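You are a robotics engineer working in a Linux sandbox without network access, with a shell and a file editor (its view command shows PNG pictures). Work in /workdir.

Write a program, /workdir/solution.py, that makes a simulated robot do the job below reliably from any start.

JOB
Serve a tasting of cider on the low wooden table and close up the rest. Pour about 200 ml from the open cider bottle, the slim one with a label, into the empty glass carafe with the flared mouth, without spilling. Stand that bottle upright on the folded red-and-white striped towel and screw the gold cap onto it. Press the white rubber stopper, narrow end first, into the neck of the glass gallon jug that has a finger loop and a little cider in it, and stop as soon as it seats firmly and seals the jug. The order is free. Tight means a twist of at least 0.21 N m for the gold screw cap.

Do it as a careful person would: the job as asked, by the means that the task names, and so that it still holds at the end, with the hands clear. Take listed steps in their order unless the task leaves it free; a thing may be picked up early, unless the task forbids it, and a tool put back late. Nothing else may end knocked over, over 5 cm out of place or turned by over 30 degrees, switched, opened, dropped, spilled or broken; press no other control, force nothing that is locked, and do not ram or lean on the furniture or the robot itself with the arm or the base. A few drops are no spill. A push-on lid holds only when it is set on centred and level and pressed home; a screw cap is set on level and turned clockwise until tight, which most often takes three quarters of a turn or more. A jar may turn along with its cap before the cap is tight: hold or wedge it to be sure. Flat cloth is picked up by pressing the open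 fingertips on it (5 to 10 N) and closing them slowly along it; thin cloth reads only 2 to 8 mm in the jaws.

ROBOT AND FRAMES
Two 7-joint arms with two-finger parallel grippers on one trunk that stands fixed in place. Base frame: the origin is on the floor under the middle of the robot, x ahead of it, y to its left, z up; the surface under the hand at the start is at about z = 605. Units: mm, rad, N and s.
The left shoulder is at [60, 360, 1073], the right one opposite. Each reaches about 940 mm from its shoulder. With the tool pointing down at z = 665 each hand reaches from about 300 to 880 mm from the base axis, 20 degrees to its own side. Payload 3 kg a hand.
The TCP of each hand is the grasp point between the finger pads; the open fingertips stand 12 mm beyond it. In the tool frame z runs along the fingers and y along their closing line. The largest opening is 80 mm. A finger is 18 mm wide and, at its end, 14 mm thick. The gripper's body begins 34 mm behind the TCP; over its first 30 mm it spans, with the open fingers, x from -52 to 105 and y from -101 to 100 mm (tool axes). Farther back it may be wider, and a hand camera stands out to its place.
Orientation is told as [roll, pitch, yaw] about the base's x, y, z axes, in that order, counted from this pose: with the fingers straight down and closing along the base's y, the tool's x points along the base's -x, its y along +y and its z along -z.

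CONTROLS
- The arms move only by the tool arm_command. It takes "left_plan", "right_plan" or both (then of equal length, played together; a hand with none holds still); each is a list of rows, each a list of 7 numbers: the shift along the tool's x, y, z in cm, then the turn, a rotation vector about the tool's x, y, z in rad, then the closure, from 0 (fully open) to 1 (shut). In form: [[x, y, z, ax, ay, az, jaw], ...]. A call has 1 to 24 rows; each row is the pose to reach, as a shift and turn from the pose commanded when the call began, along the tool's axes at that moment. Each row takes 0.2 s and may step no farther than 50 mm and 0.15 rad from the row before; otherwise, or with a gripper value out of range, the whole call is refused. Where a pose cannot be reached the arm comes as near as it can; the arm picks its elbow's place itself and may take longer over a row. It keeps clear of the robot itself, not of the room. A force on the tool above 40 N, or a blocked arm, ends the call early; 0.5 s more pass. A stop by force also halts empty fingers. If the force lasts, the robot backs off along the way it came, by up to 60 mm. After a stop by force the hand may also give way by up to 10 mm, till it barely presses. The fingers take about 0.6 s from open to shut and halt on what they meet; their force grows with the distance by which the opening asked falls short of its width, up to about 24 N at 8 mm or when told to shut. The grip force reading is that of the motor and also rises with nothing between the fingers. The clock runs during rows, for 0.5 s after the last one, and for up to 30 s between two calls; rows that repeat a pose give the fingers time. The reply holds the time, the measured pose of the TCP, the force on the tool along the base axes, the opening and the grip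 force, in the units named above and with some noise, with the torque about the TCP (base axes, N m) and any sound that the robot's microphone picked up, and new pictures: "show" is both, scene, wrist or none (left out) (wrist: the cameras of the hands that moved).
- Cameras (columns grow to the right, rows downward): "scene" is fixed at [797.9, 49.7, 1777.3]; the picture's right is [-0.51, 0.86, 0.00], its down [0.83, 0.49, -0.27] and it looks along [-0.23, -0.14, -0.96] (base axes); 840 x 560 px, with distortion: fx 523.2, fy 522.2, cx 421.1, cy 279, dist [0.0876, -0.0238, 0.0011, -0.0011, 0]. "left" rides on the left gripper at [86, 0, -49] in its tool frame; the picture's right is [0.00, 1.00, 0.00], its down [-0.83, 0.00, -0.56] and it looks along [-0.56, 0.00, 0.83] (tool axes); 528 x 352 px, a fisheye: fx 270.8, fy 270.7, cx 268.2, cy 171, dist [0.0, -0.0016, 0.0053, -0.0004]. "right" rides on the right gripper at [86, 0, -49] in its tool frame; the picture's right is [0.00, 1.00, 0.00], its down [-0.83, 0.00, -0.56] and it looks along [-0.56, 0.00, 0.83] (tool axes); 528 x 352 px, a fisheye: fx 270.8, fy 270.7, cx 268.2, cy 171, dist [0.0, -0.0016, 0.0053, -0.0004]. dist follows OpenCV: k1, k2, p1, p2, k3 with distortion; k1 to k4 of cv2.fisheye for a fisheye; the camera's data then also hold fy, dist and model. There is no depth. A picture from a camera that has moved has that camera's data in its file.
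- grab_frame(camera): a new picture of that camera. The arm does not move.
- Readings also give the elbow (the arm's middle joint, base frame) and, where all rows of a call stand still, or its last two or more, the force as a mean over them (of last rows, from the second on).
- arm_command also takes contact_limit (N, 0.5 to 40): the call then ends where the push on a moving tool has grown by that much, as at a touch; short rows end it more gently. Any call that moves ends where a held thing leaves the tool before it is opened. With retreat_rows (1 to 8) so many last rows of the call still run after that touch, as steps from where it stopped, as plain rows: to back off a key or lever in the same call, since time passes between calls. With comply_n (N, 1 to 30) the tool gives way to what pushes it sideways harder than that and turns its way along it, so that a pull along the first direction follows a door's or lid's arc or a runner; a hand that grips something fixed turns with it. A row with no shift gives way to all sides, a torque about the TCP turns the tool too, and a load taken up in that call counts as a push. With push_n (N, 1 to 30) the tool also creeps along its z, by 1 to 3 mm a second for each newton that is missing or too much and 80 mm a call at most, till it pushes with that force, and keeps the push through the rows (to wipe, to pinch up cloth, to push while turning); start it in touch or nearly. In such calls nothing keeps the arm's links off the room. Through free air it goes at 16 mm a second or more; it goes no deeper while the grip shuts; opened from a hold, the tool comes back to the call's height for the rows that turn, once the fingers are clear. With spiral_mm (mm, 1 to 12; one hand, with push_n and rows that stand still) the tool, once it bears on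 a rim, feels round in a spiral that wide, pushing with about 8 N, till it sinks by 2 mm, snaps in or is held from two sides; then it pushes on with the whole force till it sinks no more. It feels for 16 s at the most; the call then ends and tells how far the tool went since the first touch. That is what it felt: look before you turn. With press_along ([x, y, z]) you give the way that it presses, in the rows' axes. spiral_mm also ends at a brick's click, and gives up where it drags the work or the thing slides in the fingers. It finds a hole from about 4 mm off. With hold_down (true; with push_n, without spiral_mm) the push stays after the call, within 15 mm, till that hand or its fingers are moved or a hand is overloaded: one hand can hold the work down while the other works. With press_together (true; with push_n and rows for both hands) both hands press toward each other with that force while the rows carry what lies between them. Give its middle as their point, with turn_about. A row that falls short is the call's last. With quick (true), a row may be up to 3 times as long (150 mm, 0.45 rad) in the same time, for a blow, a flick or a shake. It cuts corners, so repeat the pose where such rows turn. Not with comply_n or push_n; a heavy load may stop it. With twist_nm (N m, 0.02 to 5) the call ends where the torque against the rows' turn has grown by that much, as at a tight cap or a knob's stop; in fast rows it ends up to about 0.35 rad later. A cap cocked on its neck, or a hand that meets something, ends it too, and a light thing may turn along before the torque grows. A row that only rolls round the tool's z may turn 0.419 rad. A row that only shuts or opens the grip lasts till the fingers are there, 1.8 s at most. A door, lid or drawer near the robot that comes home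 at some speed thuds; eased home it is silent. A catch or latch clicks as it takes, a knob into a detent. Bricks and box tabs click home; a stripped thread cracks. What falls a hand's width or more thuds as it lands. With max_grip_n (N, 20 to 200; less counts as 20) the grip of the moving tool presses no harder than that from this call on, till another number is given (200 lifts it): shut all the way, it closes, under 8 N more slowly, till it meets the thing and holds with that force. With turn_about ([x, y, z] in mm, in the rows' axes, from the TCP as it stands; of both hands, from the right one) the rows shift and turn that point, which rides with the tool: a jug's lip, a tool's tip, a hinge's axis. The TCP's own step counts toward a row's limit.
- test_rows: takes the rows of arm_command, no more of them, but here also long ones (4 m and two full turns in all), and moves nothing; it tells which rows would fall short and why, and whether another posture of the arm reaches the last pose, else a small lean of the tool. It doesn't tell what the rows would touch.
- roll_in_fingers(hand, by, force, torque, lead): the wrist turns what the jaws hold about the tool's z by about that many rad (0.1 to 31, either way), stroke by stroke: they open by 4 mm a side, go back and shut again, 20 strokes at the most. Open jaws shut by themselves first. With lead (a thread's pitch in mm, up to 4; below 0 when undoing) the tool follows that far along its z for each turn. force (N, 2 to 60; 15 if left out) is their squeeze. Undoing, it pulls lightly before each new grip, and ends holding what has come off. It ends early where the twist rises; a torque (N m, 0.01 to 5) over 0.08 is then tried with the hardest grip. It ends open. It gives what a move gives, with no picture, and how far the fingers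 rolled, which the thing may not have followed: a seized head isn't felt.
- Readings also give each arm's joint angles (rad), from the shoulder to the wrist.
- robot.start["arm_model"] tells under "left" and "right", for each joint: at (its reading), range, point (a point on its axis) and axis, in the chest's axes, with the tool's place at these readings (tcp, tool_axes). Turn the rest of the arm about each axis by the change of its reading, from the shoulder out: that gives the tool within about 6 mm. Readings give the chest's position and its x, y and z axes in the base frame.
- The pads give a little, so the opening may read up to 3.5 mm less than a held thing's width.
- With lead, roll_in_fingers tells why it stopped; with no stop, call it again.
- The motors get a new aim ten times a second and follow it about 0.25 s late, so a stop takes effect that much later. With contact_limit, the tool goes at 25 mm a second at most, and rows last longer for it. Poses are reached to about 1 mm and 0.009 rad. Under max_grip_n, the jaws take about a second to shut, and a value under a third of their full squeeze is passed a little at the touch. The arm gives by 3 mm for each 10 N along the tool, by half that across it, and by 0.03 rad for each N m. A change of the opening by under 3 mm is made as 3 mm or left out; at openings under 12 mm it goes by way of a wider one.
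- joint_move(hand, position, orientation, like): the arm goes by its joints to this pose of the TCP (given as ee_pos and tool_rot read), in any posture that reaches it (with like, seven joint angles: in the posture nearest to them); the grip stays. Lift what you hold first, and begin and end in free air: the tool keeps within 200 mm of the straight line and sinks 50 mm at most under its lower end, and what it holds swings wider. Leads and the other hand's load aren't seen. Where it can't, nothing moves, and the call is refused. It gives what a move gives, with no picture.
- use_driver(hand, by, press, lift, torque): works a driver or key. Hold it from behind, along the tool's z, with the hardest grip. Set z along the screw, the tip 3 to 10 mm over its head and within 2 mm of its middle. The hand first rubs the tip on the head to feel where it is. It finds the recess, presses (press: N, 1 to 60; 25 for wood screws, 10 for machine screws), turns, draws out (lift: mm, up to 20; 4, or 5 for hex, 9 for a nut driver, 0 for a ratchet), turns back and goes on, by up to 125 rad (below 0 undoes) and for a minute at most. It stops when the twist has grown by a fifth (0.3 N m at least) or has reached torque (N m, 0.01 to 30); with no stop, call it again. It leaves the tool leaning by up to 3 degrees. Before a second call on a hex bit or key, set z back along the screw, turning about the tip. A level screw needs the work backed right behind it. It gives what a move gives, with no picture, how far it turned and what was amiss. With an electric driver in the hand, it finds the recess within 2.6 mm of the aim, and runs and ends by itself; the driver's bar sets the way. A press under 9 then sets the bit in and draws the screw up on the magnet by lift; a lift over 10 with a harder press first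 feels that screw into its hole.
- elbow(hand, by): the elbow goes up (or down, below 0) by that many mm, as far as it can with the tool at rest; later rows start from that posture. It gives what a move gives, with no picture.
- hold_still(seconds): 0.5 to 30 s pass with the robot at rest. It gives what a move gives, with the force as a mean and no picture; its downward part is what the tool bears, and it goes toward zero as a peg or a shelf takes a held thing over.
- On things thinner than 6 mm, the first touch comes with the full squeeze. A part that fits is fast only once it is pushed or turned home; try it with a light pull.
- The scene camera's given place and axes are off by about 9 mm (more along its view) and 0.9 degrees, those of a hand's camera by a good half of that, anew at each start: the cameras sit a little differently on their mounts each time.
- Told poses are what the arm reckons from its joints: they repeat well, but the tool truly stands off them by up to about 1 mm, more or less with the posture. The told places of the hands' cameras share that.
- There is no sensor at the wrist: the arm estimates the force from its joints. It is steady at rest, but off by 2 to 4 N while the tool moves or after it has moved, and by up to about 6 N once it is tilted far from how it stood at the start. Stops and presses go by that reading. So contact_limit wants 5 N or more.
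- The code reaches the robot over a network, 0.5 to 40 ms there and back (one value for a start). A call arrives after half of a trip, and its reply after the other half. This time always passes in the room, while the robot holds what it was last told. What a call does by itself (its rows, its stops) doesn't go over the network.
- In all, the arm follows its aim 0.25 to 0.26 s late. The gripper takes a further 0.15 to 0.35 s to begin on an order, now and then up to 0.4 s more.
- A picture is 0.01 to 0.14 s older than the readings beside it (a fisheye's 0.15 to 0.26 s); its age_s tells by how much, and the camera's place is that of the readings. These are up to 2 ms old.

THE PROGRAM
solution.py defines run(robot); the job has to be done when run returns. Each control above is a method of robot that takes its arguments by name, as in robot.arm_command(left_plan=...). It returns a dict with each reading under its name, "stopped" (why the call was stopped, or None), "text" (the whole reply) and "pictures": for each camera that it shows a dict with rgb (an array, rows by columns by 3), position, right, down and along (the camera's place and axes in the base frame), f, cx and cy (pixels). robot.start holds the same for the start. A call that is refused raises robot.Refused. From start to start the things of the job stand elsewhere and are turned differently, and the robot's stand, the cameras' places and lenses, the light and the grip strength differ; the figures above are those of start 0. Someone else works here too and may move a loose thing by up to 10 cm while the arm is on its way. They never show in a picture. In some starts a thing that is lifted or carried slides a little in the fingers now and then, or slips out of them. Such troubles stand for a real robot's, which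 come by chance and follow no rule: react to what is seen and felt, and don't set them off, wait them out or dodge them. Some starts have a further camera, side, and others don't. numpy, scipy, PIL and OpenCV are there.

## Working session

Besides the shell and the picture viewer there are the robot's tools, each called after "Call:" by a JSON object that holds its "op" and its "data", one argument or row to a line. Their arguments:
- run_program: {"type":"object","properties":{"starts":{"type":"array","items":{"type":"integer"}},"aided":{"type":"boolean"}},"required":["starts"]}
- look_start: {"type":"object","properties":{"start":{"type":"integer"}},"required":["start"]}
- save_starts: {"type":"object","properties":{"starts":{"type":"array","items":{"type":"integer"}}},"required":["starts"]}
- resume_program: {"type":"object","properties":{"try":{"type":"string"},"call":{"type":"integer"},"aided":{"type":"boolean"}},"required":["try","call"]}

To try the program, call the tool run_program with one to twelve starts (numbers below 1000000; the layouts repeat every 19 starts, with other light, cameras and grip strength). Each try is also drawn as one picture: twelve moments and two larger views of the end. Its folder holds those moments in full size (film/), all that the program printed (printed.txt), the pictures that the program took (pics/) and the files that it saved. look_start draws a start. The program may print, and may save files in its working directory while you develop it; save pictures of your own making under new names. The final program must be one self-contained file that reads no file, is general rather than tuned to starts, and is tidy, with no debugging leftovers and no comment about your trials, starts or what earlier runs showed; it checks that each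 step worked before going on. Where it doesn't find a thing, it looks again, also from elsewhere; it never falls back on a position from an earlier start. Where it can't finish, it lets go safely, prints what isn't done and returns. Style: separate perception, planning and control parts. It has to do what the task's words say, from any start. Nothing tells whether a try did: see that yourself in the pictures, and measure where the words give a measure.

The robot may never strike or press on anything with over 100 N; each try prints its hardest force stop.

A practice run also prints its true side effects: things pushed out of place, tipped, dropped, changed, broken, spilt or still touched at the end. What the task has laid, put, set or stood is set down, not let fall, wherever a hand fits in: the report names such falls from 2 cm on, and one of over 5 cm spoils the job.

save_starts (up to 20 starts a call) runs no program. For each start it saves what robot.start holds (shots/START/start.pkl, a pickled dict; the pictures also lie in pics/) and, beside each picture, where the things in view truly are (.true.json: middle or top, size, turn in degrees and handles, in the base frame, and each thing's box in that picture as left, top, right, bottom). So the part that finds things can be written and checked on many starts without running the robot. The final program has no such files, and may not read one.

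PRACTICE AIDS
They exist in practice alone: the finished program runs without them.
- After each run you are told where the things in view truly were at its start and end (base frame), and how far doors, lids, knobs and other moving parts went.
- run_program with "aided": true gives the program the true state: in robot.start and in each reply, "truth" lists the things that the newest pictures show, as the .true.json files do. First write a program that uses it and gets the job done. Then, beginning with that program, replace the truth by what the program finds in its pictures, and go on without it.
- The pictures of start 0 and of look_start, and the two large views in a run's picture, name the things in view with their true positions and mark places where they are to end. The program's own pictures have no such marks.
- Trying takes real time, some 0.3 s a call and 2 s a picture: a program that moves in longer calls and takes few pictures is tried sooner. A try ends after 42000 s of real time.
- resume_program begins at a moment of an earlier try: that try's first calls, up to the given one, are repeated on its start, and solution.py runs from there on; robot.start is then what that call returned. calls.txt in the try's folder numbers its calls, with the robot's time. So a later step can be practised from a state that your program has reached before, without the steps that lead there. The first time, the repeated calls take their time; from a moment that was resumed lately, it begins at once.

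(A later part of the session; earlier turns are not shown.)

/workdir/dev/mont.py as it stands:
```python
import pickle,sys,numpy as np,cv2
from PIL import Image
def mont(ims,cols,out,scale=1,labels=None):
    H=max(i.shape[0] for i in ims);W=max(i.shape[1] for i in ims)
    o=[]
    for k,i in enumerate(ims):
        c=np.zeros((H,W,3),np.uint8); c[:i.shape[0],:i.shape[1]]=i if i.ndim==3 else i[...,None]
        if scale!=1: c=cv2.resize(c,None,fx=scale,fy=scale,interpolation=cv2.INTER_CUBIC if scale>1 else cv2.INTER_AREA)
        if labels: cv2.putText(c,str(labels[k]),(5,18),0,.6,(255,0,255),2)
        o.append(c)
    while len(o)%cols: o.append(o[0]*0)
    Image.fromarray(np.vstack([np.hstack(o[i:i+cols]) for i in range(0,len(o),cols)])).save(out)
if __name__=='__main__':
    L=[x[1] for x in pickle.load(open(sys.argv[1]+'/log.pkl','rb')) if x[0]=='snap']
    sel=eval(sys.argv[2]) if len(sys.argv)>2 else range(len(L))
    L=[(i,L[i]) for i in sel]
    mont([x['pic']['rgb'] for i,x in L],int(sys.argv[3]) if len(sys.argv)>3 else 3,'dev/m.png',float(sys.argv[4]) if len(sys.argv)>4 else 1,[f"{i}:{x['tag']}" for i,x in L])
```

```bash
cd /workdir && cat src/h_job.py; cat dev/hook.py dev/dry.py dev/lib.py
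```

```text
# ----------------------------------------------------------------------------------------------
# The steps of the job
# ----------------------------------------------------------------------------------------------

ATTEMPTS = 5
SERVING, LEAST_SERVING = 200.0, 184.0
FIRST_TILT = np.radians(73)
DRY_TILT = np.radians(68)
TIGHT = 0.3               # N m, with a margin over what is asked
FIRMEST_PRESS = 32.0
FINGERTIPS = 12.0         # beyond the TCP
CARRY = dict(speed=110.0, spin=0.45)


def yaw_of(axes):
    """The yaw of a tool that points down or lies level."""
    return np.arctan2(-axes[0, 1], axes[1, 1])


def take_closure(cell, name):
    """Pick the cap or the stopper off the table with the right hand, unless it has it already."""
    rig = cell.rig
    if cell.gripped.get("right") == name:
        return
    cell.rise("right")
    planner = cell.planner("right")
    yaw = YAWS[cell.enter(planner, "right", plan_descent(planner, name, cell.place(name)))]
    cell.review(*cell.free_hands())
    for height in (200, 70):
        rig.go("right", [raised(holding_pose(name, at_height(cell.places[name], TABLE_Z), yaw), height)], within=4)
        views = cell.review("right")
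        cell.places[name] = refined(views, SHAPES[name], cell.confirm(views, name), 10.0).xy
    grasp = holding_pose(name, at_height(cell.places[name], TABLE_Z), yaw)
    rig.go("right", [raised(grasp, 35)], within=0.8)
    if rig.glide("right", [grasp], speed=25, contact_limit=7):
        cell.doubted.add(name)
        raise Trouble(f"the fingers met something on their way down to the {name}")
    cell.take_hold("right", name)
    cell.lift("right")
    cell.rise("right")


def set_on_mouth(cell, name, vessel, looks):
    """Find the vessel's mouth and lower the held closure till it is some way into or over it."""
    rig, xy = cell.rig, cell.place(vessel)
    cell.rise("right")
    planner = cell.planner("right")
    choices, above = plan_closing(planner, name, vessel, xy, cell.check_hold("right"), looks, name == "cap")
    option, views = cell.enter(planner, "right", choices), []
    for pose in pick(above, option):
        rig.go("right", [pose], within=4, spin=0.7)
        views += cell.review("right")
    mouth = crossed_bearings(views, MOUTHS[vessel], xy)
    if mouth.score < FOUND:
        cell.doubted.add(vessel)
        raise Trouble(f"the mouth of the {vessel} was not found")
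    rim, hold = at_height(mouth.xy, TABLE_Z + SHAPES[vessel].height), cell.check_hold("right")

    def depth():
        place, axes = rig.pose("right")
        return rim[2] - (place + axes @ hold.foot)[2]

    rig.go("right", [holding_pose(name, rim + 7 * UP, YAWS[option], hold)], within=0.6)
    rig.glide("right", [holding_pose(name, rim - 18 * UP, YAWS[option], hold)], speed=7, contact_limit=6)
    if depth() < 5:
        rig.rows("right", np.zeros((5, 6)), push_n=8, spiral_mm=5)
    hold = cell.check_hold("right")
    if depth() < 5:
        raise Trouble(f"the {name} did not find the mouth of the {vessel}")


def stopper_jug(cell):
    rig = cell.rig
    if not cell.stopper_in_neck:
        for hand in set(HANDS) - set(cell.gripped) - {"right"}:
            cell.stand_by(hand)
        take_closure(cell, "stopper")
        rig.sounds = ""
        set_on_mouth(cell, "stopper", "jug", 3)
        cell.let_go("right")
    place, axes = rig.pose("right")
    top = at_height(place, TABLE_Z + SHAPES["jug"].height + 22 + FINGERTIPS), from_above(yaw_of(axes))
    if "snap" not in rig.sounds:
        rig.go("right", [raised(top, 15)])
        rig.grip("right", 0.0)
        rig.glide("right", [raised(top, -10)], speed=7, contact_limit=5)
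        for _ in range(40):
            if "snap" in rig.sounds or rig.force("right")[2] > FIRMEST_PRESS:
                break
            rig.rows("right", [[0, 0, 1, 0, 0, 0]])
    cell.rise("right")
    rig.grip("right", FULL_OPENING)


def take_bottle(cell, onward):
    """Grip the bottle with the left hand in a way from which onward, a planning function, finds a sequel."""
    rig = cell.rig
    if "left" in cell.gripped:
        return
    cell.stand_by("right")
    cell.rise("left")
    planner, carrier = cell.planner("left"), cell.planner("left", lifting="bottle")
    grasps = plan_bottle_grasp(planner, cell.place("bottle"))
    for first in range(0, min(len(grasps), 48), 8):
        choices = onward(carrier, grasps.take(slice(first, first + 8)))
        if len(choices):
            break
    else:
        raise NoWay("there is no way to take the bottle")
    cell.enter(planner, "left", choices)
    yaw = yaw_of(rig.pose("left")[1])

    def grasp():
        return holding_pose("bottle", at_height(cell.places["bottle"], TABLE_Z), yaw)

    for height in (HOVER, 70, 0):
        rig.go("left", [raised(backed_off(grasp()), height)], within=3, speed=100)
        cell.confirm(cell.review(*HANDS), "bottle", 8.0)
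    rig.go("left", [backed_off(grasp())], within=0.8)
    if rig.glide("left", [grasp()], speed=25, contact_limit=7):
        rig.glide("left", [backed_off(grasp())], speed=60)
        cell.doubted.add("bottle")
        raise Trouble("the fingers met something on their way to the bottle")
    cell.take_hold("left", "bottle")


def after_lifting(cell):
    """A planner for carrying the gripped bottle, and the one choice that starts with it off the table."""
    planner = cell.planner("left", lifting="bottle")
    lift = [] if cell.carries("left") else [raised(cell.rig.pose("left"), LIFT)]
    choices = planner.following(planner.staying(), lift, tuple(cell.places))
    if not len(choices):
        raise NoWay("the bottle cannot be lifted")
    return planner, choices


class Pour:
    """One pour: the left hand tilts the bottle while the right camera watches the carafe fill."""

    def __init__(self, cell):
        self.cell, self.rig = cell, cell.rig
        self.tilt, self.volume = 0.0, 0.0
        planner, lifted = after_lifting(cell)
        self.carafe = cell.place("carafe")
        choices, route, yaws, ways = plan_pour(planner, lifted, self.carafe, cell.hold("left"))
        if not len(choices):
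            raise NoWay("there is no way to tilt the bottle over the carafe")
        option = choices.option[0]
        self.yaw, self.way, self.carry = yaws[option], ways[option], pick(route, option)
        self.postures = planner.trace(lifted, self.carry + self.route_to(LAST_TILT))

    def route_to(self, tilt):
        return tilting_route(self.carafe, self.yaw, self.way, self.tilt, tilt, self.cell.hold("left"))

    def tilt_to(self, tilt, spin=0.3):
        route, self.tilt = self.route_to(tilt), tilt
        if self.rig.glide("left", route, speed=90, spin=spin):
            raise Trouble("the tilting bottle met something")

    def post_watcher(self):
        """Bring the right camera low beside the carafe, clear of all that the left arm will pass."""
        cell, arm, load = self.cell, self.rig.arms["left"], self.cell.hold("left").balls(SHAPES["bottle"])
        planner = cell.planner("right", other_balls=arm.body(self.postures, load))
        points = np.vstack([at_height(grid_around(self.carafe, 35, 35), TABLE_Z + z) for z in (10, 45)])
        others = [standing(xy).balls(SHAPES[name]) for name, xy in cell.places.items() if name not in ("carafe", "bottle", "towel")]
        blockers = np.vstack([arm.body(self.postures[-3:], load), *others])
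        choices, cost, poses = plan_lookout(planner, at_height(self.carafe, TABLE_Z + 85), points, blockers,
                                            (0.24, 0.34), (330, 390, 280), descent=200)
        self.rig.go("right", pick([poses], cell.enter(planner, "right", choices, cost)), within=10)

    def check_aim(self):
        self.carafe = self.cell.confirm(self.cell.review("right"), "carafe", 8.0)
        self.cell.check_hold("left")

    def bring_lip_over_mouth(self):
        self.post_watcher()
        self.check_aim()
        self.cell.lift("left")
        self.rig.go("left", self.carry, within=10, **CARRY)
        self.check_aim()
        self.tilt_to(TILT_OVER_MOUTH)
        self.check_aim()

    def measure(self, empty):
        view = self.cell.view("right")
        if seems_moved([view], "carafe", self.cell.places):
            self.cell.doubted.add("carafe")
            raise Trouble("the carafe did not stay in place")
        return cider_in_carafe(empty, view, self.carafe)

    def fill(self, empty, tilt):
        """Tilt on from there in small steps, holding the flow gentle, and tilt back just in time."""
        times, volumes = [], []
        while tilt < LAST_TILT:
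            self.tilt_to(tilt)
            times.append(self.rig.readings["clock"])
            volumes.append(self.measure(empty))
            self.volume, flow = trend(times[-7:], volumes[-7:])
            if self.volume + 1.1 * flow + 3 >= SERVING:
                break
            tilt += next_tilt_step(self.volume, flow)
        self.tilt_to(DRY_TILT, spin=0.4)
        self.rig.rest(1.0)
        self.volume = self.measure(empty)
        return tilt

    def run(self):
        try:
            self.bring_lip_over_mouth()
            self.tilt_to(DRY_TILT)
            empty = self.cell.settled_view("right")
            tilt = self.fill(empty, FIRST_TILT)
            for _ in range(2):
                if self.volume < LEAST_SERVING and tilt < LAST_TILT:
                    tilt = self.fill(empty, tilt - np.radians(1.5))
        finally:
            self.cell.served = self.volume
            if self.tilt:
                self.tilt_to(0.0, spin=0.4)


def trend(times, volumes):
    """The present volume and flow, from the last few noisy measurements."""
    if len(times) < 3:
        return np.mean(volumes), 0.0
    flow, volume = np.polyfit(np.subtract(times, times[-1]), volumes, 1)
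    return volume, max(flow, 0.0)


def next_tilt_step(volume, flow):
    """Tilt briskly till cider shows, then make up for what flows out and ease off toward the end."""
    if volume < 12:
        return np.radians(0.9)
    wanted = np.clip((SERVING - volume) / 4.5, 7.0, 16.0)
    return np.radians(np.clip(flow / 56 + 0.02 * (wanted - flow), -0.5, 0.6))


def serve(cell):
    if cell.served < 15:
        carafe = cell.place("carafe")
        take_bottle(cell, lambda planner, choices: plan_pour(planner, choices, carafe, GRIPS["bottle"].stance())[0])
        cell.stand_by("right")
        Pour(cell).run()
    if abs(cell.served - SERVING) > 0.15 * SERVING:
        raise Trouble(f"the carafe holds about {cell.served:.0f} ml")


def lower_bottle(cell, foot, yaw):
    """Lower the carried bottle from over the point till it stands."""
    rig = cell.rig
    down = holding_pose("bottle", foot, yaw, cell.check_hold("left"))
    rig.go("left", [raised(down, 22)], within=4, speed=60)
    if not rig.glide("left", [raised(down, -22)], speed=12, contact_limit=6):
        raise Trouble("the bottle found nothing to stand on")
    cell.check_hold("left")
    cell.places["bottle"] = foot[:2]


def leave_bottle(cell):
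    """Let go of the standing bottle and draw the hand back."""
    cell.let_go("left")
    cell.rig.go("left", [backed_off(cell.rig.pose("left"))], within=10, speed=60)
    cell.rise("left")


def free_spots(cell):
    """Places on the table where the bottle can stand well clear of the other things."""
    spots = area_grid(TABLE_AREA, 45.0).reshape(-1, 2)
    others = {name: xy for name, xy in cell.places.items() if name != "bottle"}
    spots = spots[(Delaunay(cell.worktop).find_simplex(spots) >= 0) & apart_from(spots, others, 85)]
    return spots[np.argsort(np.linalg.norm(spots - HANDY_SPOT, axis=1))[:14]]


HANDY_SPOT = np.array([540.0, 90.0])


def stand_for_capping(cell):
    """Stand the bottle, still gripped, where the right hand can get at both its mouth and the cap."""
    rig, spots = cell.rig, free_spots(cell)
    take_bottle(cell, lambda planner, choices: plan_standing(planner, choices.take(slice(0, 3)), spots, TABLE_Z,
                                                             GRIPS["bottle"].stance())[0])
    cell.stand_by("right")
    cell.review("right")
    planner, lifted = after_lifting(cell)
    choices, route, feet, yaws = plan_standing(planner, lifted, spots, TABLE_Z, cell.hold("left"))
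    choices = planner.ranked(choices, np.linalg.norm(feet[:, :2] - HANDY_SPOT, axis=1) / 10)
    for option, posture in list(zip(choices.option, choices.last))[:24:2]:
        helper = cell.planner("right", other_balls=rig.arms["left"].body(posture))
        helper.places = [entry for entry in helper.places if entry[0] != "bottle"] + [("bottle", feet[option])]
        if "cap" in cell.places and not len(plan_descent(helper, "cap", cell.places["cap"])):
            continue
        if len(plan_closing(helper, "cap", "bottle", feet[option], None, 2, True)[0]):
            break
    else:
        raise NoWay("there is no place to cap the bottle")
    cell.lift("left")
    rig.go("left", pick(route, option), within=10, **CARRY)
    lower_bottle(cell, feet[option], yaws[option])
    cell.regrip_bottle()


def cap_bottle(cell):
    rig = cell.rig
    if not cell.ready_for_capping:
        stand_for_capping(cell)
        cell.ready_for_capping = True
    take_closure(cell, "cap")
    set_on_mouth(cell, "cap", "bottle", 2)
    for _ in range(3):
        stopped = rig.call("roll_in_fingers", hand="right", by=7.0, force=20, torque=TIGHT, lead=3)
        if stopped:
            break
    cell.let_go("right")
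    cell.rise("right")
    if "torque" not in (stopped or ""):
        raise Trouble("the cap did not come tight")


def stand_on_towel(cell):
    rig, top = cell.rig, TABLE_Z + TOWEL_HEIGHT

    def plan(planner, choices):
        return plan_standing(planner, choices, [cell.place("towel")], top, GRIPS["bottle"].stance(), ("towel",), True)

    take_bottle(cell, lambda planner, choices: plan(planner, choices)[0])
    cell.stand_by("right")
    cell.review("right")
    choices, route, feet, yaws = plan(*after_lifting(cell))
    if not len(choices):
        raise NoWay("there is no way to take the bottle to the towel")
    option = choices.option[0]
    cell.lift("left")
    rig.go("left", pick(route, option), within=10, **CARRY)
    cell.review("right")
    lower_bottle(cell, feet[option], yaws[option])
    leave_bottle(cell)


def empty_hands(cell):
    pass


def attempt(cell, step):
    """Run a step, starting it afresh after any trouble. Returns the last trouble if it never worked."""
    trouble = None
    cell.steady.clear()
    for _ in range(ATTEMPTS):
        try:
            cell.regroup()
            if isinstance(trouble, NoWay):
                empty_hands(cell)
            step(cell)
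            return None
        except Trouble as latest:
            trouble = latest
            print(f"Starting afresh: {trouble}.")
    return trouble


def run(robot):
    cell = Workcell(robot)
    cell.survey()
    cell.stopper_in_neck = cell.ready_for_capping = False
    cell.served = 0.0
    for step in (stopper_jug, serve, cap_bottle, stand_on_towel):
        trouble = attempt(cell, step)
        if trouble:
            print(f"Not done: {step.__name__}: {trouble}")
    for hand in HANDS:
        cell.stand_by(hand)


# ---- DEV HOOK ----
import pickle,time,sys,traceback
np.set_printoptions(precision=2,suppress=True,linewidth=220)
LOG=[]; TR={}; CTX={}
SHORT={'dry cider bottle':'bottle','folded tea towel':'towel','gallon jug with bung':'jug','gold screw cap':'cap','rubber bung':'stopper','receiving carboy':'carboy'}
def where(d=2):
    f=sys._getframe(d); out=[]
    while f and len(out)<5:
        n=f.f_code.co_name
        if n not in('call','rows','picture','<listcomp>','attempt','run','_run','<module>','w','wrapper') and f.f_globals is globals(): out.append(n)
        f=f.f_back
    return '<'.join(out)
def say(*a): print(f"[{CTX['rig'].readings['clock']:6.1f} #{CTX['n']}]",*a,flush=True)
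def note_truth(rig,tr):
    for t in tr or []:
        n=SHORT.get(t['name'],t['name']); c=np.array(t['centre']); cell=CTX.get('cell')
        held=[h for h,g in cell.gripped.items() if g==n] if cell else []
        if held:
            p,R=rig.pose(held[0]); k=('in',n); rel=R.T@(c-p)
            if k not in TR or np.linalg.norm(rel-TR[k])>2.2: say('TRUE hold',n,rel.round(1),'tilt',t['tilt'],'z',t['foot_top_z']); TR[k]=rel
            TR[n]=c
        else:
            TR.pop(('in',n),None)
            if n not in TR or np.linalg.norm(c-TR[n])>2.5: say('TRUE',n,TR.get(n),'->',c,'tilt',t['tilt'],t['foot_top_z'],'tcp',rig.pose('left')[0].round(),rig.pose('right')[0].round(),where(3)); TR[n]=c
_call=Rig.call
def call(self,control,**a):
    CTX['rig']=self; CTX['n']=CTX.get('n',0)+1
    r=_call(self,control,**a)
    if r or self.readings.get('heard'): say(control,where(),'STOP',(r or '')[:110],'HEARD',self.readings.get('heard'),self.pose('left')[0],self.pose('right')[0],{k:self.readings[k] for k in('fingers rolled','strokes') if k in self.readings})
    return r
Rig.call=call
def picture(self,camera):
    CTX['n']=CTX.get('n',0)+1
    rep=self.robot.grab_frame(camera=camera); cell=CTX['cell']
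    LOG.append(('snap',dict(tag=where(),n=CTX['n'],cam=camera,pic=dict(rep['pictures'][camera]),truth=rep.get('truth'),state={k:v for k,v in self.readings.items() if k not in('pictures','truth','arm_model')},places=dict(cell.places),gripped=dict(cell.gripped),slides={k:v.copy() for k,v in cell.slides.items()},cal=cell.cameras[camera] if camera in HANDS else None)))
    note_truth(self,rep.get('truth'))
    return rep['pictures'][camera]
Rig.picture=picture
_init=Workcell.__init__
def init(self,robot): _init(self,robot); CTX['cell']=self; CTX['rig']=self.rig; CTX['n']=0
Workcell.__init__=init
def traced(owner,name,show=lambda r,a:''):
    f=owner[name] if isinstance(owner,dict) else getattr(owner,name)
    def w(*a,**k):
        t=time.process_time()
        try: r=f(*a,**k)
        except Trouble as e: say('!!',name,e); raise
        s=show(r,a)
        if s is not None: say(name,s,f'cpu {time.process_time()-t:.1f}')
        return r
    if isinstance(owner,dict): w.__name__=name; owner[name]=w
    else: setattr(owner,name,w)
G=globals()
traced(Workcell,'survey',lambda r,a:{k:v.round(1).tolist() for k,v in a[0].places.items()})
traced(Workcell,'locate',lambda r,a:(a[1],a[0].places[a[1]]))
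traced(Workcell,'confirm',lambda r,a:(a[2],r))
traced(Workcell,'take_hold',lambda r,a:(a[2],a[0].rig.opening(a[1]),a[0].rig.pose(a[1])[0]))
traced(G,'find_slide',lambda r,a:(a[1],r*[1,1,57.3]))
traced(G,'crossed_bearings',lambda r,a:r)
traced(G,'seems_moved',lambda r,a:a[1] if r else None)
for n in('take_closure','set_on_mouth','stopper_jug','take_bottle','serve','stand_for_capping','cap_bottle','stand_on_towel'): traced(G,n)
for n in('plan_pour','plan_standing'): traced(G,n,lambda r,a:(len(r[0]),r[0].room[:1],r[0].play[:1]))
traced(G,'plan_lookout',lambda r,a:(len(r[0]),r[1][r[0].option].min() if len(r[0]) else None))
_run=run
def run(robot):
    try: _run(robot)
    except Exception: traceback.print_exc(file=sys.stdout)
    finally:
        pickle.dump(LOG,open('log.pkl','wb')); say('END')
DRY_TILT=np.radians(58)
def fill(self,empty,tilt):
    self.rig.rest(8); self.measure(empty); self.cell.check_hold('left'); self.rig.rest(8); self.measure(empty); self.volume=200.; return tilt
Pour.fill=fill
import sys,glob,pickle,json,time,os
sys.path.insert(0,'/workdir/dev'); os.chdir('/workdir')
for _f in sorted(glob.glob('/workdir/src/[a-z]_*.py')): exec(compile(open(_f).read(),_f,'exec'))
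from mont import mont
np.set_printoptions(precision=2,suppress=True,linewidth=200)
RUNS={s:(f'004_start{s}' if s in(2,4) else f'005_start{s}' if s<14 else f'006_start{s}') for s in range(19)}
def load(run): return [x[1] for x in pickle.load(open(f'runs/{run}/log.pkl','rb')) if x[0]=='snap']
START=pickle.load(open('shots/16/start.pkl','rb')); ARMS={h:Arm(START,h) for h in HANDS}
def truth(s):
    T={}
    for c in('scene','left','right'):
        for t in json.load(open(f'shots/{s}/pics/000_{c}.true.json'))['things']: T[t['name']]=np.array(t['centre'][:2])
    return dict(bottle=T['dry cider bottle'],carafe=T['carafe'],jug=T['gallon jug with bung'],towel=T['folded tea towel'])
def blockers(x):
    st=x['state']; h=x['cam']; out=[]
    for k in HANDS:
        X,r=ARMS[k].balls(np.array(st[k+'_joint angles'])); b=np.c_[X[0],r]; out.append(b[len(TOOL_BALLS):] if k==h else b)
    R=Rotation.from_euler('xyz',st[h+'_tool_rot']).as_matrix()@TOOL_DOWN
    return np.vstack(out+[placed(finger_balls(st[h+'_grip_width']),np.array(st[h+'_ee_pos']),R)])
CAL=pickle.load(open('dev/cal.pkl','rb')) if os.path.exists('dev/cal.pkl') else {}
def mkview(x,s): return View(x['pic'],*CAL[s,x['cam']],blockers(x))
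def views(s): return [mkview(x,s) for x in load(RUNS[s]) if x['tag'].startswith('sv')]
SHORT={'dry cider bottle':'bottle','folded tea towel':'towel','gallon jug with bung':'jug','gold screw cap':'cap','rubber bung':'stopper','receiving carboy':'carboy'}
def tr(x): return {SHORT.get(t['name'],t['name']):t for t in x['truth'] or []}
def pose(x,h='left'): st=x['state']; return np.array(st[h+'_ee_pos']),Rotation.from_euler('xyz',st[h+'_tool_rot']).as_matrix()@TOOL_DOWN
def xview(x,extra=NO_BALLS): return View(x['pic'],*x['cal'],np.vstack([blockers(x),extra]))
def draw(v,sh,foot,fr=np.eye(3),K=2,im=None,col=(255,0,255)):
    P,N,W=sh.outline(((v.eye-foot)@fr)[None]); P=P[0]@fr.T+foot; px=v.project(P)
    if im is None: im=cv2.resize(v.picture['rgb'],None,fx=K,fy=K,interpolation=cv2.INTER_CUBIC)
    for p,w,s in zip(px,W[0],v.shows(P,px)):
        if w>0 and np.abs(p).max()<1e4: cv2.circle(im,tuple(np.round((p+.5)*K-.5).astype(int)),1,col if s else (0,0,255),-1)
    return im
def label(im,t): im=np.ascontiguousarray(im); cv2.putText(im,t,(5,18),0,.6,(255,255,0),2); return im
```

```bash
cd /workdir && ls runs | tail -12 && cat runs/018_start101/printed.txt | cut -c1-230
```

```text
010_start16
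011_start16
012_start16
013_start16
014_start16
015_start16
016_start16
017_start16
018_start100
018_start101
018_start102
018_start103
[   6.5 #4] TRUE bottle None -> [522. -32. 745.] tilt 0 [605.0, 885.0] tcp [ 580.  324. 1092.] [ 400. -480. 1150.] view<settled_view<sweep<survey
[   6.5 #4] TRUE carafe None -> [ 564. -144.  730.] tilt 0 [605.0, 855.0] tcp [ 580.  324. 1092.] [ 400. -480. 1150.] view<settled_view<sweep<survey
[   6.5 #4] TRUE towel None -> [595. 116. 613.] tilt 0 [605.0, 622.0] tcp [ 580.  324. 1092.] [ 400. -480. 1150.] view<settled_view<sweep<survey
[   6.5 #4] TRUE jug None -> [ 549. -337.  757.] tilt 0 [605.0, 910.0] tcp [ 580.  324. 1092.] [ 400. -480. 1150.] view<settled_view<sweep<survey
[  51.1 #33] survey {'carboy': [967.5, -119.5], 'jug': [549.8, -334.8], 'carafe': [564.0, -142.0], 'bottle': [522.8, -31.5], 'towel': [594.0, 116.0], 'stopper': [430.0, -130.0], 'cap': [450.0, 32.5]} cpu 21.5
[  76.2 #38] TRUE stopper None -> [ 430. -130.  622.] tilt 0 [605.0, 638.0] tcp [ 557.  345. 1124.] [ 430. -130.  999.] view<review<take_closure<stopper_jug
[  76.2 #38] TRUE cap None -> [450.  30. 613.] tilt 0 [605.0, 621.0] tcp [ 557.  345. 1124.] [ 430. -130.  999.] view<review<take_closure<stopper_jug
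[  79.6 #42] confirm ('stopper', array([ 436. , -131.5])) cpu 0.0
[  82.8 #45] confirm ('stopper', array([ 439.04, -133.82])) cpu 0.0
[  88.5 #48] take_hold ('stopper', 38.8, array([ 429.6, -130.3,  632.8])) cpu 0.0
[  93.4 #50] take_closure  cpu 0.6
[  93.4 #51] TRUE hold stopper [-0.   0.1 11.4] tilt 0 z [972.0, 1006.0]
[  93.4 #51] find_slide ('stopper', array([-1.5 ,  1.  ,  2.01])) cpu 0.1
[ 107.3 #61] crossed_bearings Sighting(xy=array([ 549.35, -337.77]), score=np.float64(1.4503580316730929), shown=3) cpu 0.0
[ 107.3 #62] find_slide ('stopper', array([-0.12,  1.13, -2.01])) cpu 0.1
[ 114.3 #66] arm_command glide<set_on_mouth<stopper_jug STOP stopped in row 19 (right hand): the force on the tool changed by as much as was asked; the commanded pose now  HEARD None [ 557.1  345.2 1123.6] [ 549.6 -337.5  926. ] {
[ 114.3 #67] find_slide ('stopper', array([-0.12,  1.13, -2.01])) cpu 0.1
[ 114.3 #67] set_on_mouth  cpu 1.0
[ 122.1 #71] arm_command glide<stopper_jug STOP stopped in row 13 (right hand): the force on the tool changed by as much as was asked; the commanded pose now  HEARD None [ 557.1  345.2 1123.6] [ 549.5 -337.   944.3] {}
[ 130.9 #83] arm_command stopper_jug STOP  HEARD snap [ 556.8  345.6 1123.9] [ 549.8 -336.9  942.9] {}
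[ 134.3 #86] stopper_jug  cpu 1.7
[ 137.2 #88] plan_pour (32, array([7.36]), array([0.49])) cpu 0.8
[ 146.1 #96] confirm ('bottle', array([523.25, -31.  ])) cpu 0.0
[ 150.0 #100] confirm ('bottle', array([524.75, -35.75])) cpu 0.0
[ 153.3 #104] confirm ('bottle', array([525.  , -36.75])) cpu 0.0
[ 160.1 #108] TRUE hold bottle [-10.2   0.4   3.3] tilt 1 z [605.0, 886.0]
[ 160.1 #108] find_slide ('bottle', array([ 4.5 , -1.9 , -0.19])) cpu 0.1
[ 160.1 #108] take_hold ('bottle', 73.6, array([522.5, -31. , 735.8])) cpu 0.2
[ 160.1 #108] take_bottle  cpu 2.5
[ 160.1 #108] plan_pour (3, array([13.18]), array([0.49])) cpu 0.1
[ 160.1 #108] plan_lookout (53, np.float64(-3.3333333333333335)) cpu 1.3
[ 168.5 #113] TRUE carboy None -> [ 967. -119.  819.] tilt 0 [605.0, 1033.0] tcp [523. -31. 736.] [ 728. -279.  813.] view<review<check_aim<bring_lip_over_mouth<serve
[ 168.5 #113] confirm ('carafe', array([ 568.75, -147.25])) cpu 0.0
[ 168.5 #114] find_slide ('bottle', array([-15.5 ,  -1.9 ,  -0.19])) cpu 0.1
[ 175.9 #118] TRUE hold bottle [11.2  0.6  2.4] tilt 1 z [633.0, 914.0]
[ 175.9 #118] confirm ('carafe', array([ 567. , -145.5])) cpu 0.0
[ 175.9 #119] find_slide ('bottle', array([ 6.75, -1.9 , -0.19])) cpu 0.1
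[ 181.6 #122] confirm ('carafe', array([ 569.25, -147.25])) cpu 0.0
[ 181.6 #123] find_slide ('bottle', array([ 3.25, -1.7 ,  0.  ])) cpu 0.1
[ 192.4 #129] find_slide ('bottle', array([-17.75,   9.1 ,   0.19])) cpu 0.1
[ 204.9 #132] serve  cpu 5.2
[ 204.9 #133] TRUE cap [450.  30. 613.] -> [439.  38. 613.] tilt 0 [605.0, 621.0] tcp [500. -39. 763.] [ 728. -279.  813.] view<check_hold<regroup
[ 204.9 #133] find_slide ('bottle', array([-3. , -1.5,  0. ])) cpu 0.1
[ 204.9 #133] take_bottle  cpu 0.0
[ 211.8 #138] plan_standing (10, array([13.27]), array([0.47])) cpu 0.2
[ 216.6 #140] find_slide ('bottle', array([-0.  , -1.7 ,  0.19])) cpu 0.1
[ 220.7 #144] arm_command glide<go<lower_bottle<stand_for_capping<cap_bottle STOP stopped in row 1 (left hand): the force on the tool passed its limit at 44 N (the readings are from after the  HEARD None [738.9 -46.2 755.3] [ 557.
[ 222.0 #145] arm_command glide<lower_bottle<stand_for_capping<cap_bottle STOP stopped in row 4 (left hand): the force on the tool changed by as much as was asked; the commanded pose now li HEARD None [738.7 -45.3 755.2] [ 557.6 -
[ 222.0 #146] find_slide ('bottle', array([-23. ,  10.5,   0. ])) cpu 0.1
[ 225.3 #149] find_slide ('bottle', array([-9.  ,  9.7 , -0.19])) cpu 0.1
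[ 225.3 #149] take_hold ('bottle', 73.7, array([739. , -44.9, 755.8])) cpu 0.2
[ 225.3 #149] stand_for_capping  cpu 1.0
[ 230.7 #153] TRUE hold bottle [10.8 -0.3  4.5] tilt 1 z [605.0, 886.0]
[ 230.7 #153] seems_moved cap cpu 0.0
[ 230.7 #153] !! take_closure the cap did not stay in place
[ 230.7 #153] !! cap_bottle the cap did not stay in place
Starting afresh: the cap did not stay in place.
[ 230.7 #154] find_slide ('bottle', array([-20.25,  10.2 ,   0.19])) cpu 0.1
[ 230.7 #154] plan_lookout (366, np.float64(0.0)) cpu 0.1
[ 236.3 #158] locate ('cap', array([440.,  40.])) cpu 0.2
[ 246.0 #166] confirm ('cap', array([441.,  41.])) cpu 0.0
[ 249.1 #169] confirm ('cap', array([442.32,  42.32])) cpu 0.0
[ 254.8 #173] take_hold ('cap', 31.5, array([438.7,  37.6, 619.7])) cpu 0.0
[ 259.9 #175] take_closure  cpu 0.5
[ 259.9 #176] TRUE hold cap [-0.1  0.5  6.5] tilt 0 z [986.0, 1002.0]
[ 259.9 #176] find_slide ('cap', array([-1.88,  1.62,  0.  ])) cpu 0.1
[ 271.4 #185] crossed_bearings Sighting(xy=array([739.46, -48.96]), score=np.float64(1.6244941909318396), shown=2) cpu 0.0
[ 271.4 #186] find_slide ('cap', array([-0.38,  0.63, -0.67])) cpu 0.1
[ 275.1 #188] arm_command glide<set_on_mouth<cap_bottle STOP stopped in row 9 (right hand): the force on the tool changed by as much as was asked; the commanded pose now l HEARD None [739.4 -44.9 755.6] [740.2 -48.6 899.9] {}
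[ 292.8 #190] find_slide ('cap', array([-0.75,  0.5 ,  0.  ])) cpu 0.1
[ 292.8 #190] set_on_mouth  cpu 0.9
[ 320.5 #191] roll_in_fingers cap_bottle STOP the twist at the wrist rose to the torque asked for HEARD None [739.7 -44.7 755.3] [744.4 -49.3 886.8] {'fingers rolled': 4.485, 'strokes': 4}
[ 323.8 #193] cap_bottle  cpu 1.4
[ 323.8 #194] TRUE cap [745. -49. 883.] -> [741. -48. 880.] tilt 0 [872.0, 888.0] tcp [740. -45. 755.] [ 744.  -49. 1000.] view<check_hold<regroup
[ 323.8 #194] find_slide ('bottle', array([-7. , 10.3,  0. ])) cpu 0.1
[ 323.8 #194] take_bottle  cpu 0.0
[ 328.5 #198] plan_standing (10, array([34.13]), array([0.49])) cpu 0.0
[ 334.4 #202] TRUE cap [741. -48. 880.] -> [595. 117. 927.] tilt 0 [919.0, 935.0] tcp [596. 121. 802.] [ 557. -345. 1124.] view<review<stand_on_towel
[ 334.4 #203] find_slide ('bottle', array([ 1.5, -0.4,  0. ])) cpu 0.1
[ 337.9 #205] arm_command glide<lower_bottle<stand_on_towel STOP stopped in row 9 (left hand): the force on the tool changed by as much as was asked; the commanded pose now li HEARD None [593.1 111.1 771.8] [ 557.4 -344.7 1123.9] 
[ 337.9 #206] TRUE cap [595. 117. 927.] -> [592. 107. 897.] tilt 0 [889.0, 905.0] tcp [593. 111. 772.] [ 557. -345. 1124.] view<check_hold<lower_bottle<stand_on_towel
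[ 337.9 #206] find_slide ('bottle', array([-3.75, -0.2 ,  0.19])) cpu 0.1
[ 344.3 #209] stand_on_towel  cpu 0.6
[ 347.6 #211] END
```

```bash
cd /workdir && cat dev/w2.py; cat dev/w1.py; ls runs/018_start101; sed -n 1,400p runs/018_start101/calls.txt | cut -c1-170 | sed -n 95,175p
```

```text
from lib import *
ims=[]
for run in sys.argv[1:]:
  X=[x for x in load(run) if x['cam']=='left' and x['gripped'].get('left')=='bottle']
  for x in [X[i] for i in (0,2,4,len(X)-2)]:
    ims.append(label(x['pic']['rgb'],f"{run} {x['n']}"))
mont(ims,4,'dev/m.png')
from lib import *
ims=[]
for run in sys.argv[1:]:
  for x in load(run):
    if x['cam']!='right' or x['gripped'].get('left')!='bottle' or 'bottle' in x['places'] or 'bottle' not in tr(x): continue
    p,R=pose(x); rel=R.T@(np.array(tr(x)['bottle']['centre'])-p); v=xview(x)
    sl=np.array([rel[0]+10,rel[2]-5.5,0]); f,fr=GRIPS['bottle'].slid(sl)
    xs=np.arange(-15,40,1.); S=np.c_[xs,np.full(len(xs),sl[1]),0*xs]; F,FR=GRIPS['bottle'].slid(S); sc,sh=outline_match([v],SHAPES['bottle'],p+F@R.T,R@FR)
    print(run,x['n'],x['tag'][:40],'true',sl[0].round(),'best',xs[sc.argmax()],sc.max().round(2),'min',sc.min().round(2),'shown',sh.max().round(2))
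    ims.append(label(draw(v,SHAPES['bottle'],p+R@f,R@fr,1.5),f"{run} {x['n']}"))
mont(ims[:9],3,'dev/m.png'); mont(ims[9:18],3,'dev/m2.png')
calls.txt
film
film.png
log.pkl
pics
printed.txt
solution.py
95 146.2 s grab_frame
96 146.2 s grab_frame
97 149.0 s arm_command
98 150.0 s hold_still
99 150.1 s grab_frame
100 150.1 s grab_frame
101 152.3 s arm_command
102 153.3 s hold_still
103 153.3 s grab_frame
104 153.4 s grab_frame
105 154.6 s arm_command
106 158.1 s arm_command
107 160.1 s arm_command
108 160.2 s grab_frame
109 163.4 s joint_move
110 165.1 s joint_move
111 167.4 s arm_command
112 168.5 s hold_still
113 168.5 s grab_frame
114 168.7 s grab_frame
115 171.1 s arm_command
116 174.8 s arm_command
117 175.9 s hold_still
118 175.9 s grab_frame
119 176.1 s grab_frame
120 180.6 s arm_command
121 181.6 s hold_still
122 181.7 s grab_frame
123 181.9 s grab_frame
124 182.8 s arm_command
125 183.8 s hold_still
126 183.8 s grab_frame
127 192.4 s hold_still
128 192.4 s grab_frame
129 192.5 s grab_frame
130 201.2 s hold_still
131 201.2 s grab_frame
132 204.9 s arm_command
133 204.9 s grab_frame
134 207.4 s arm_command
135 209.1 s joint_move
136 210.8 s joint_move
137 211.8 s hold_still
138 211.8 s grab_frame
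139 216.6 s arm_command
140 216.7 s grab_frame
141 218.3 s arm_command
142 219.1 s arm_command
143 219.8 s arm_command
144 220.7 s arm_command
145 222.0 s arm_command
146 222.0 s grab_frame
147 223.7 s arm_command
148 225.3 s arm_command
149 225.3 s grab_frame
150 227.9 s joint_move
151 229.6 s joint_move
152 230.7 s hold_still
153 230.7 s grab_frame
154 230.9 s grab_frame
155 233.6 s joint_move
156 235.3 s joint_move
157 236.3 s hold_still
158 236.3 s grab_frame
159 237.9 s arm_command
160 239.7 s joint_move
161 241.4 s joint_move
162 242.4 s hold_still
163 242.4 s grab_frame
164 244.9 s arm_command
165 246.0 s hold_still
166 246.0 s grab_frame
167 248.1 s arm_command
168 249.1 s hold_still
169 249.1 s grab_frame
170 250.2 s arm_command
171 250.9 s arm_command
172 253.3 s arm_command
173 254.8 s arm_command
174 256.5 s arm_command
175 259.9 s arm_command
```

```bash
cd /workdir && python3 dev/w2.py 018_start100 018_start101 018_start102 018_start103
```

```text
(no output)
```

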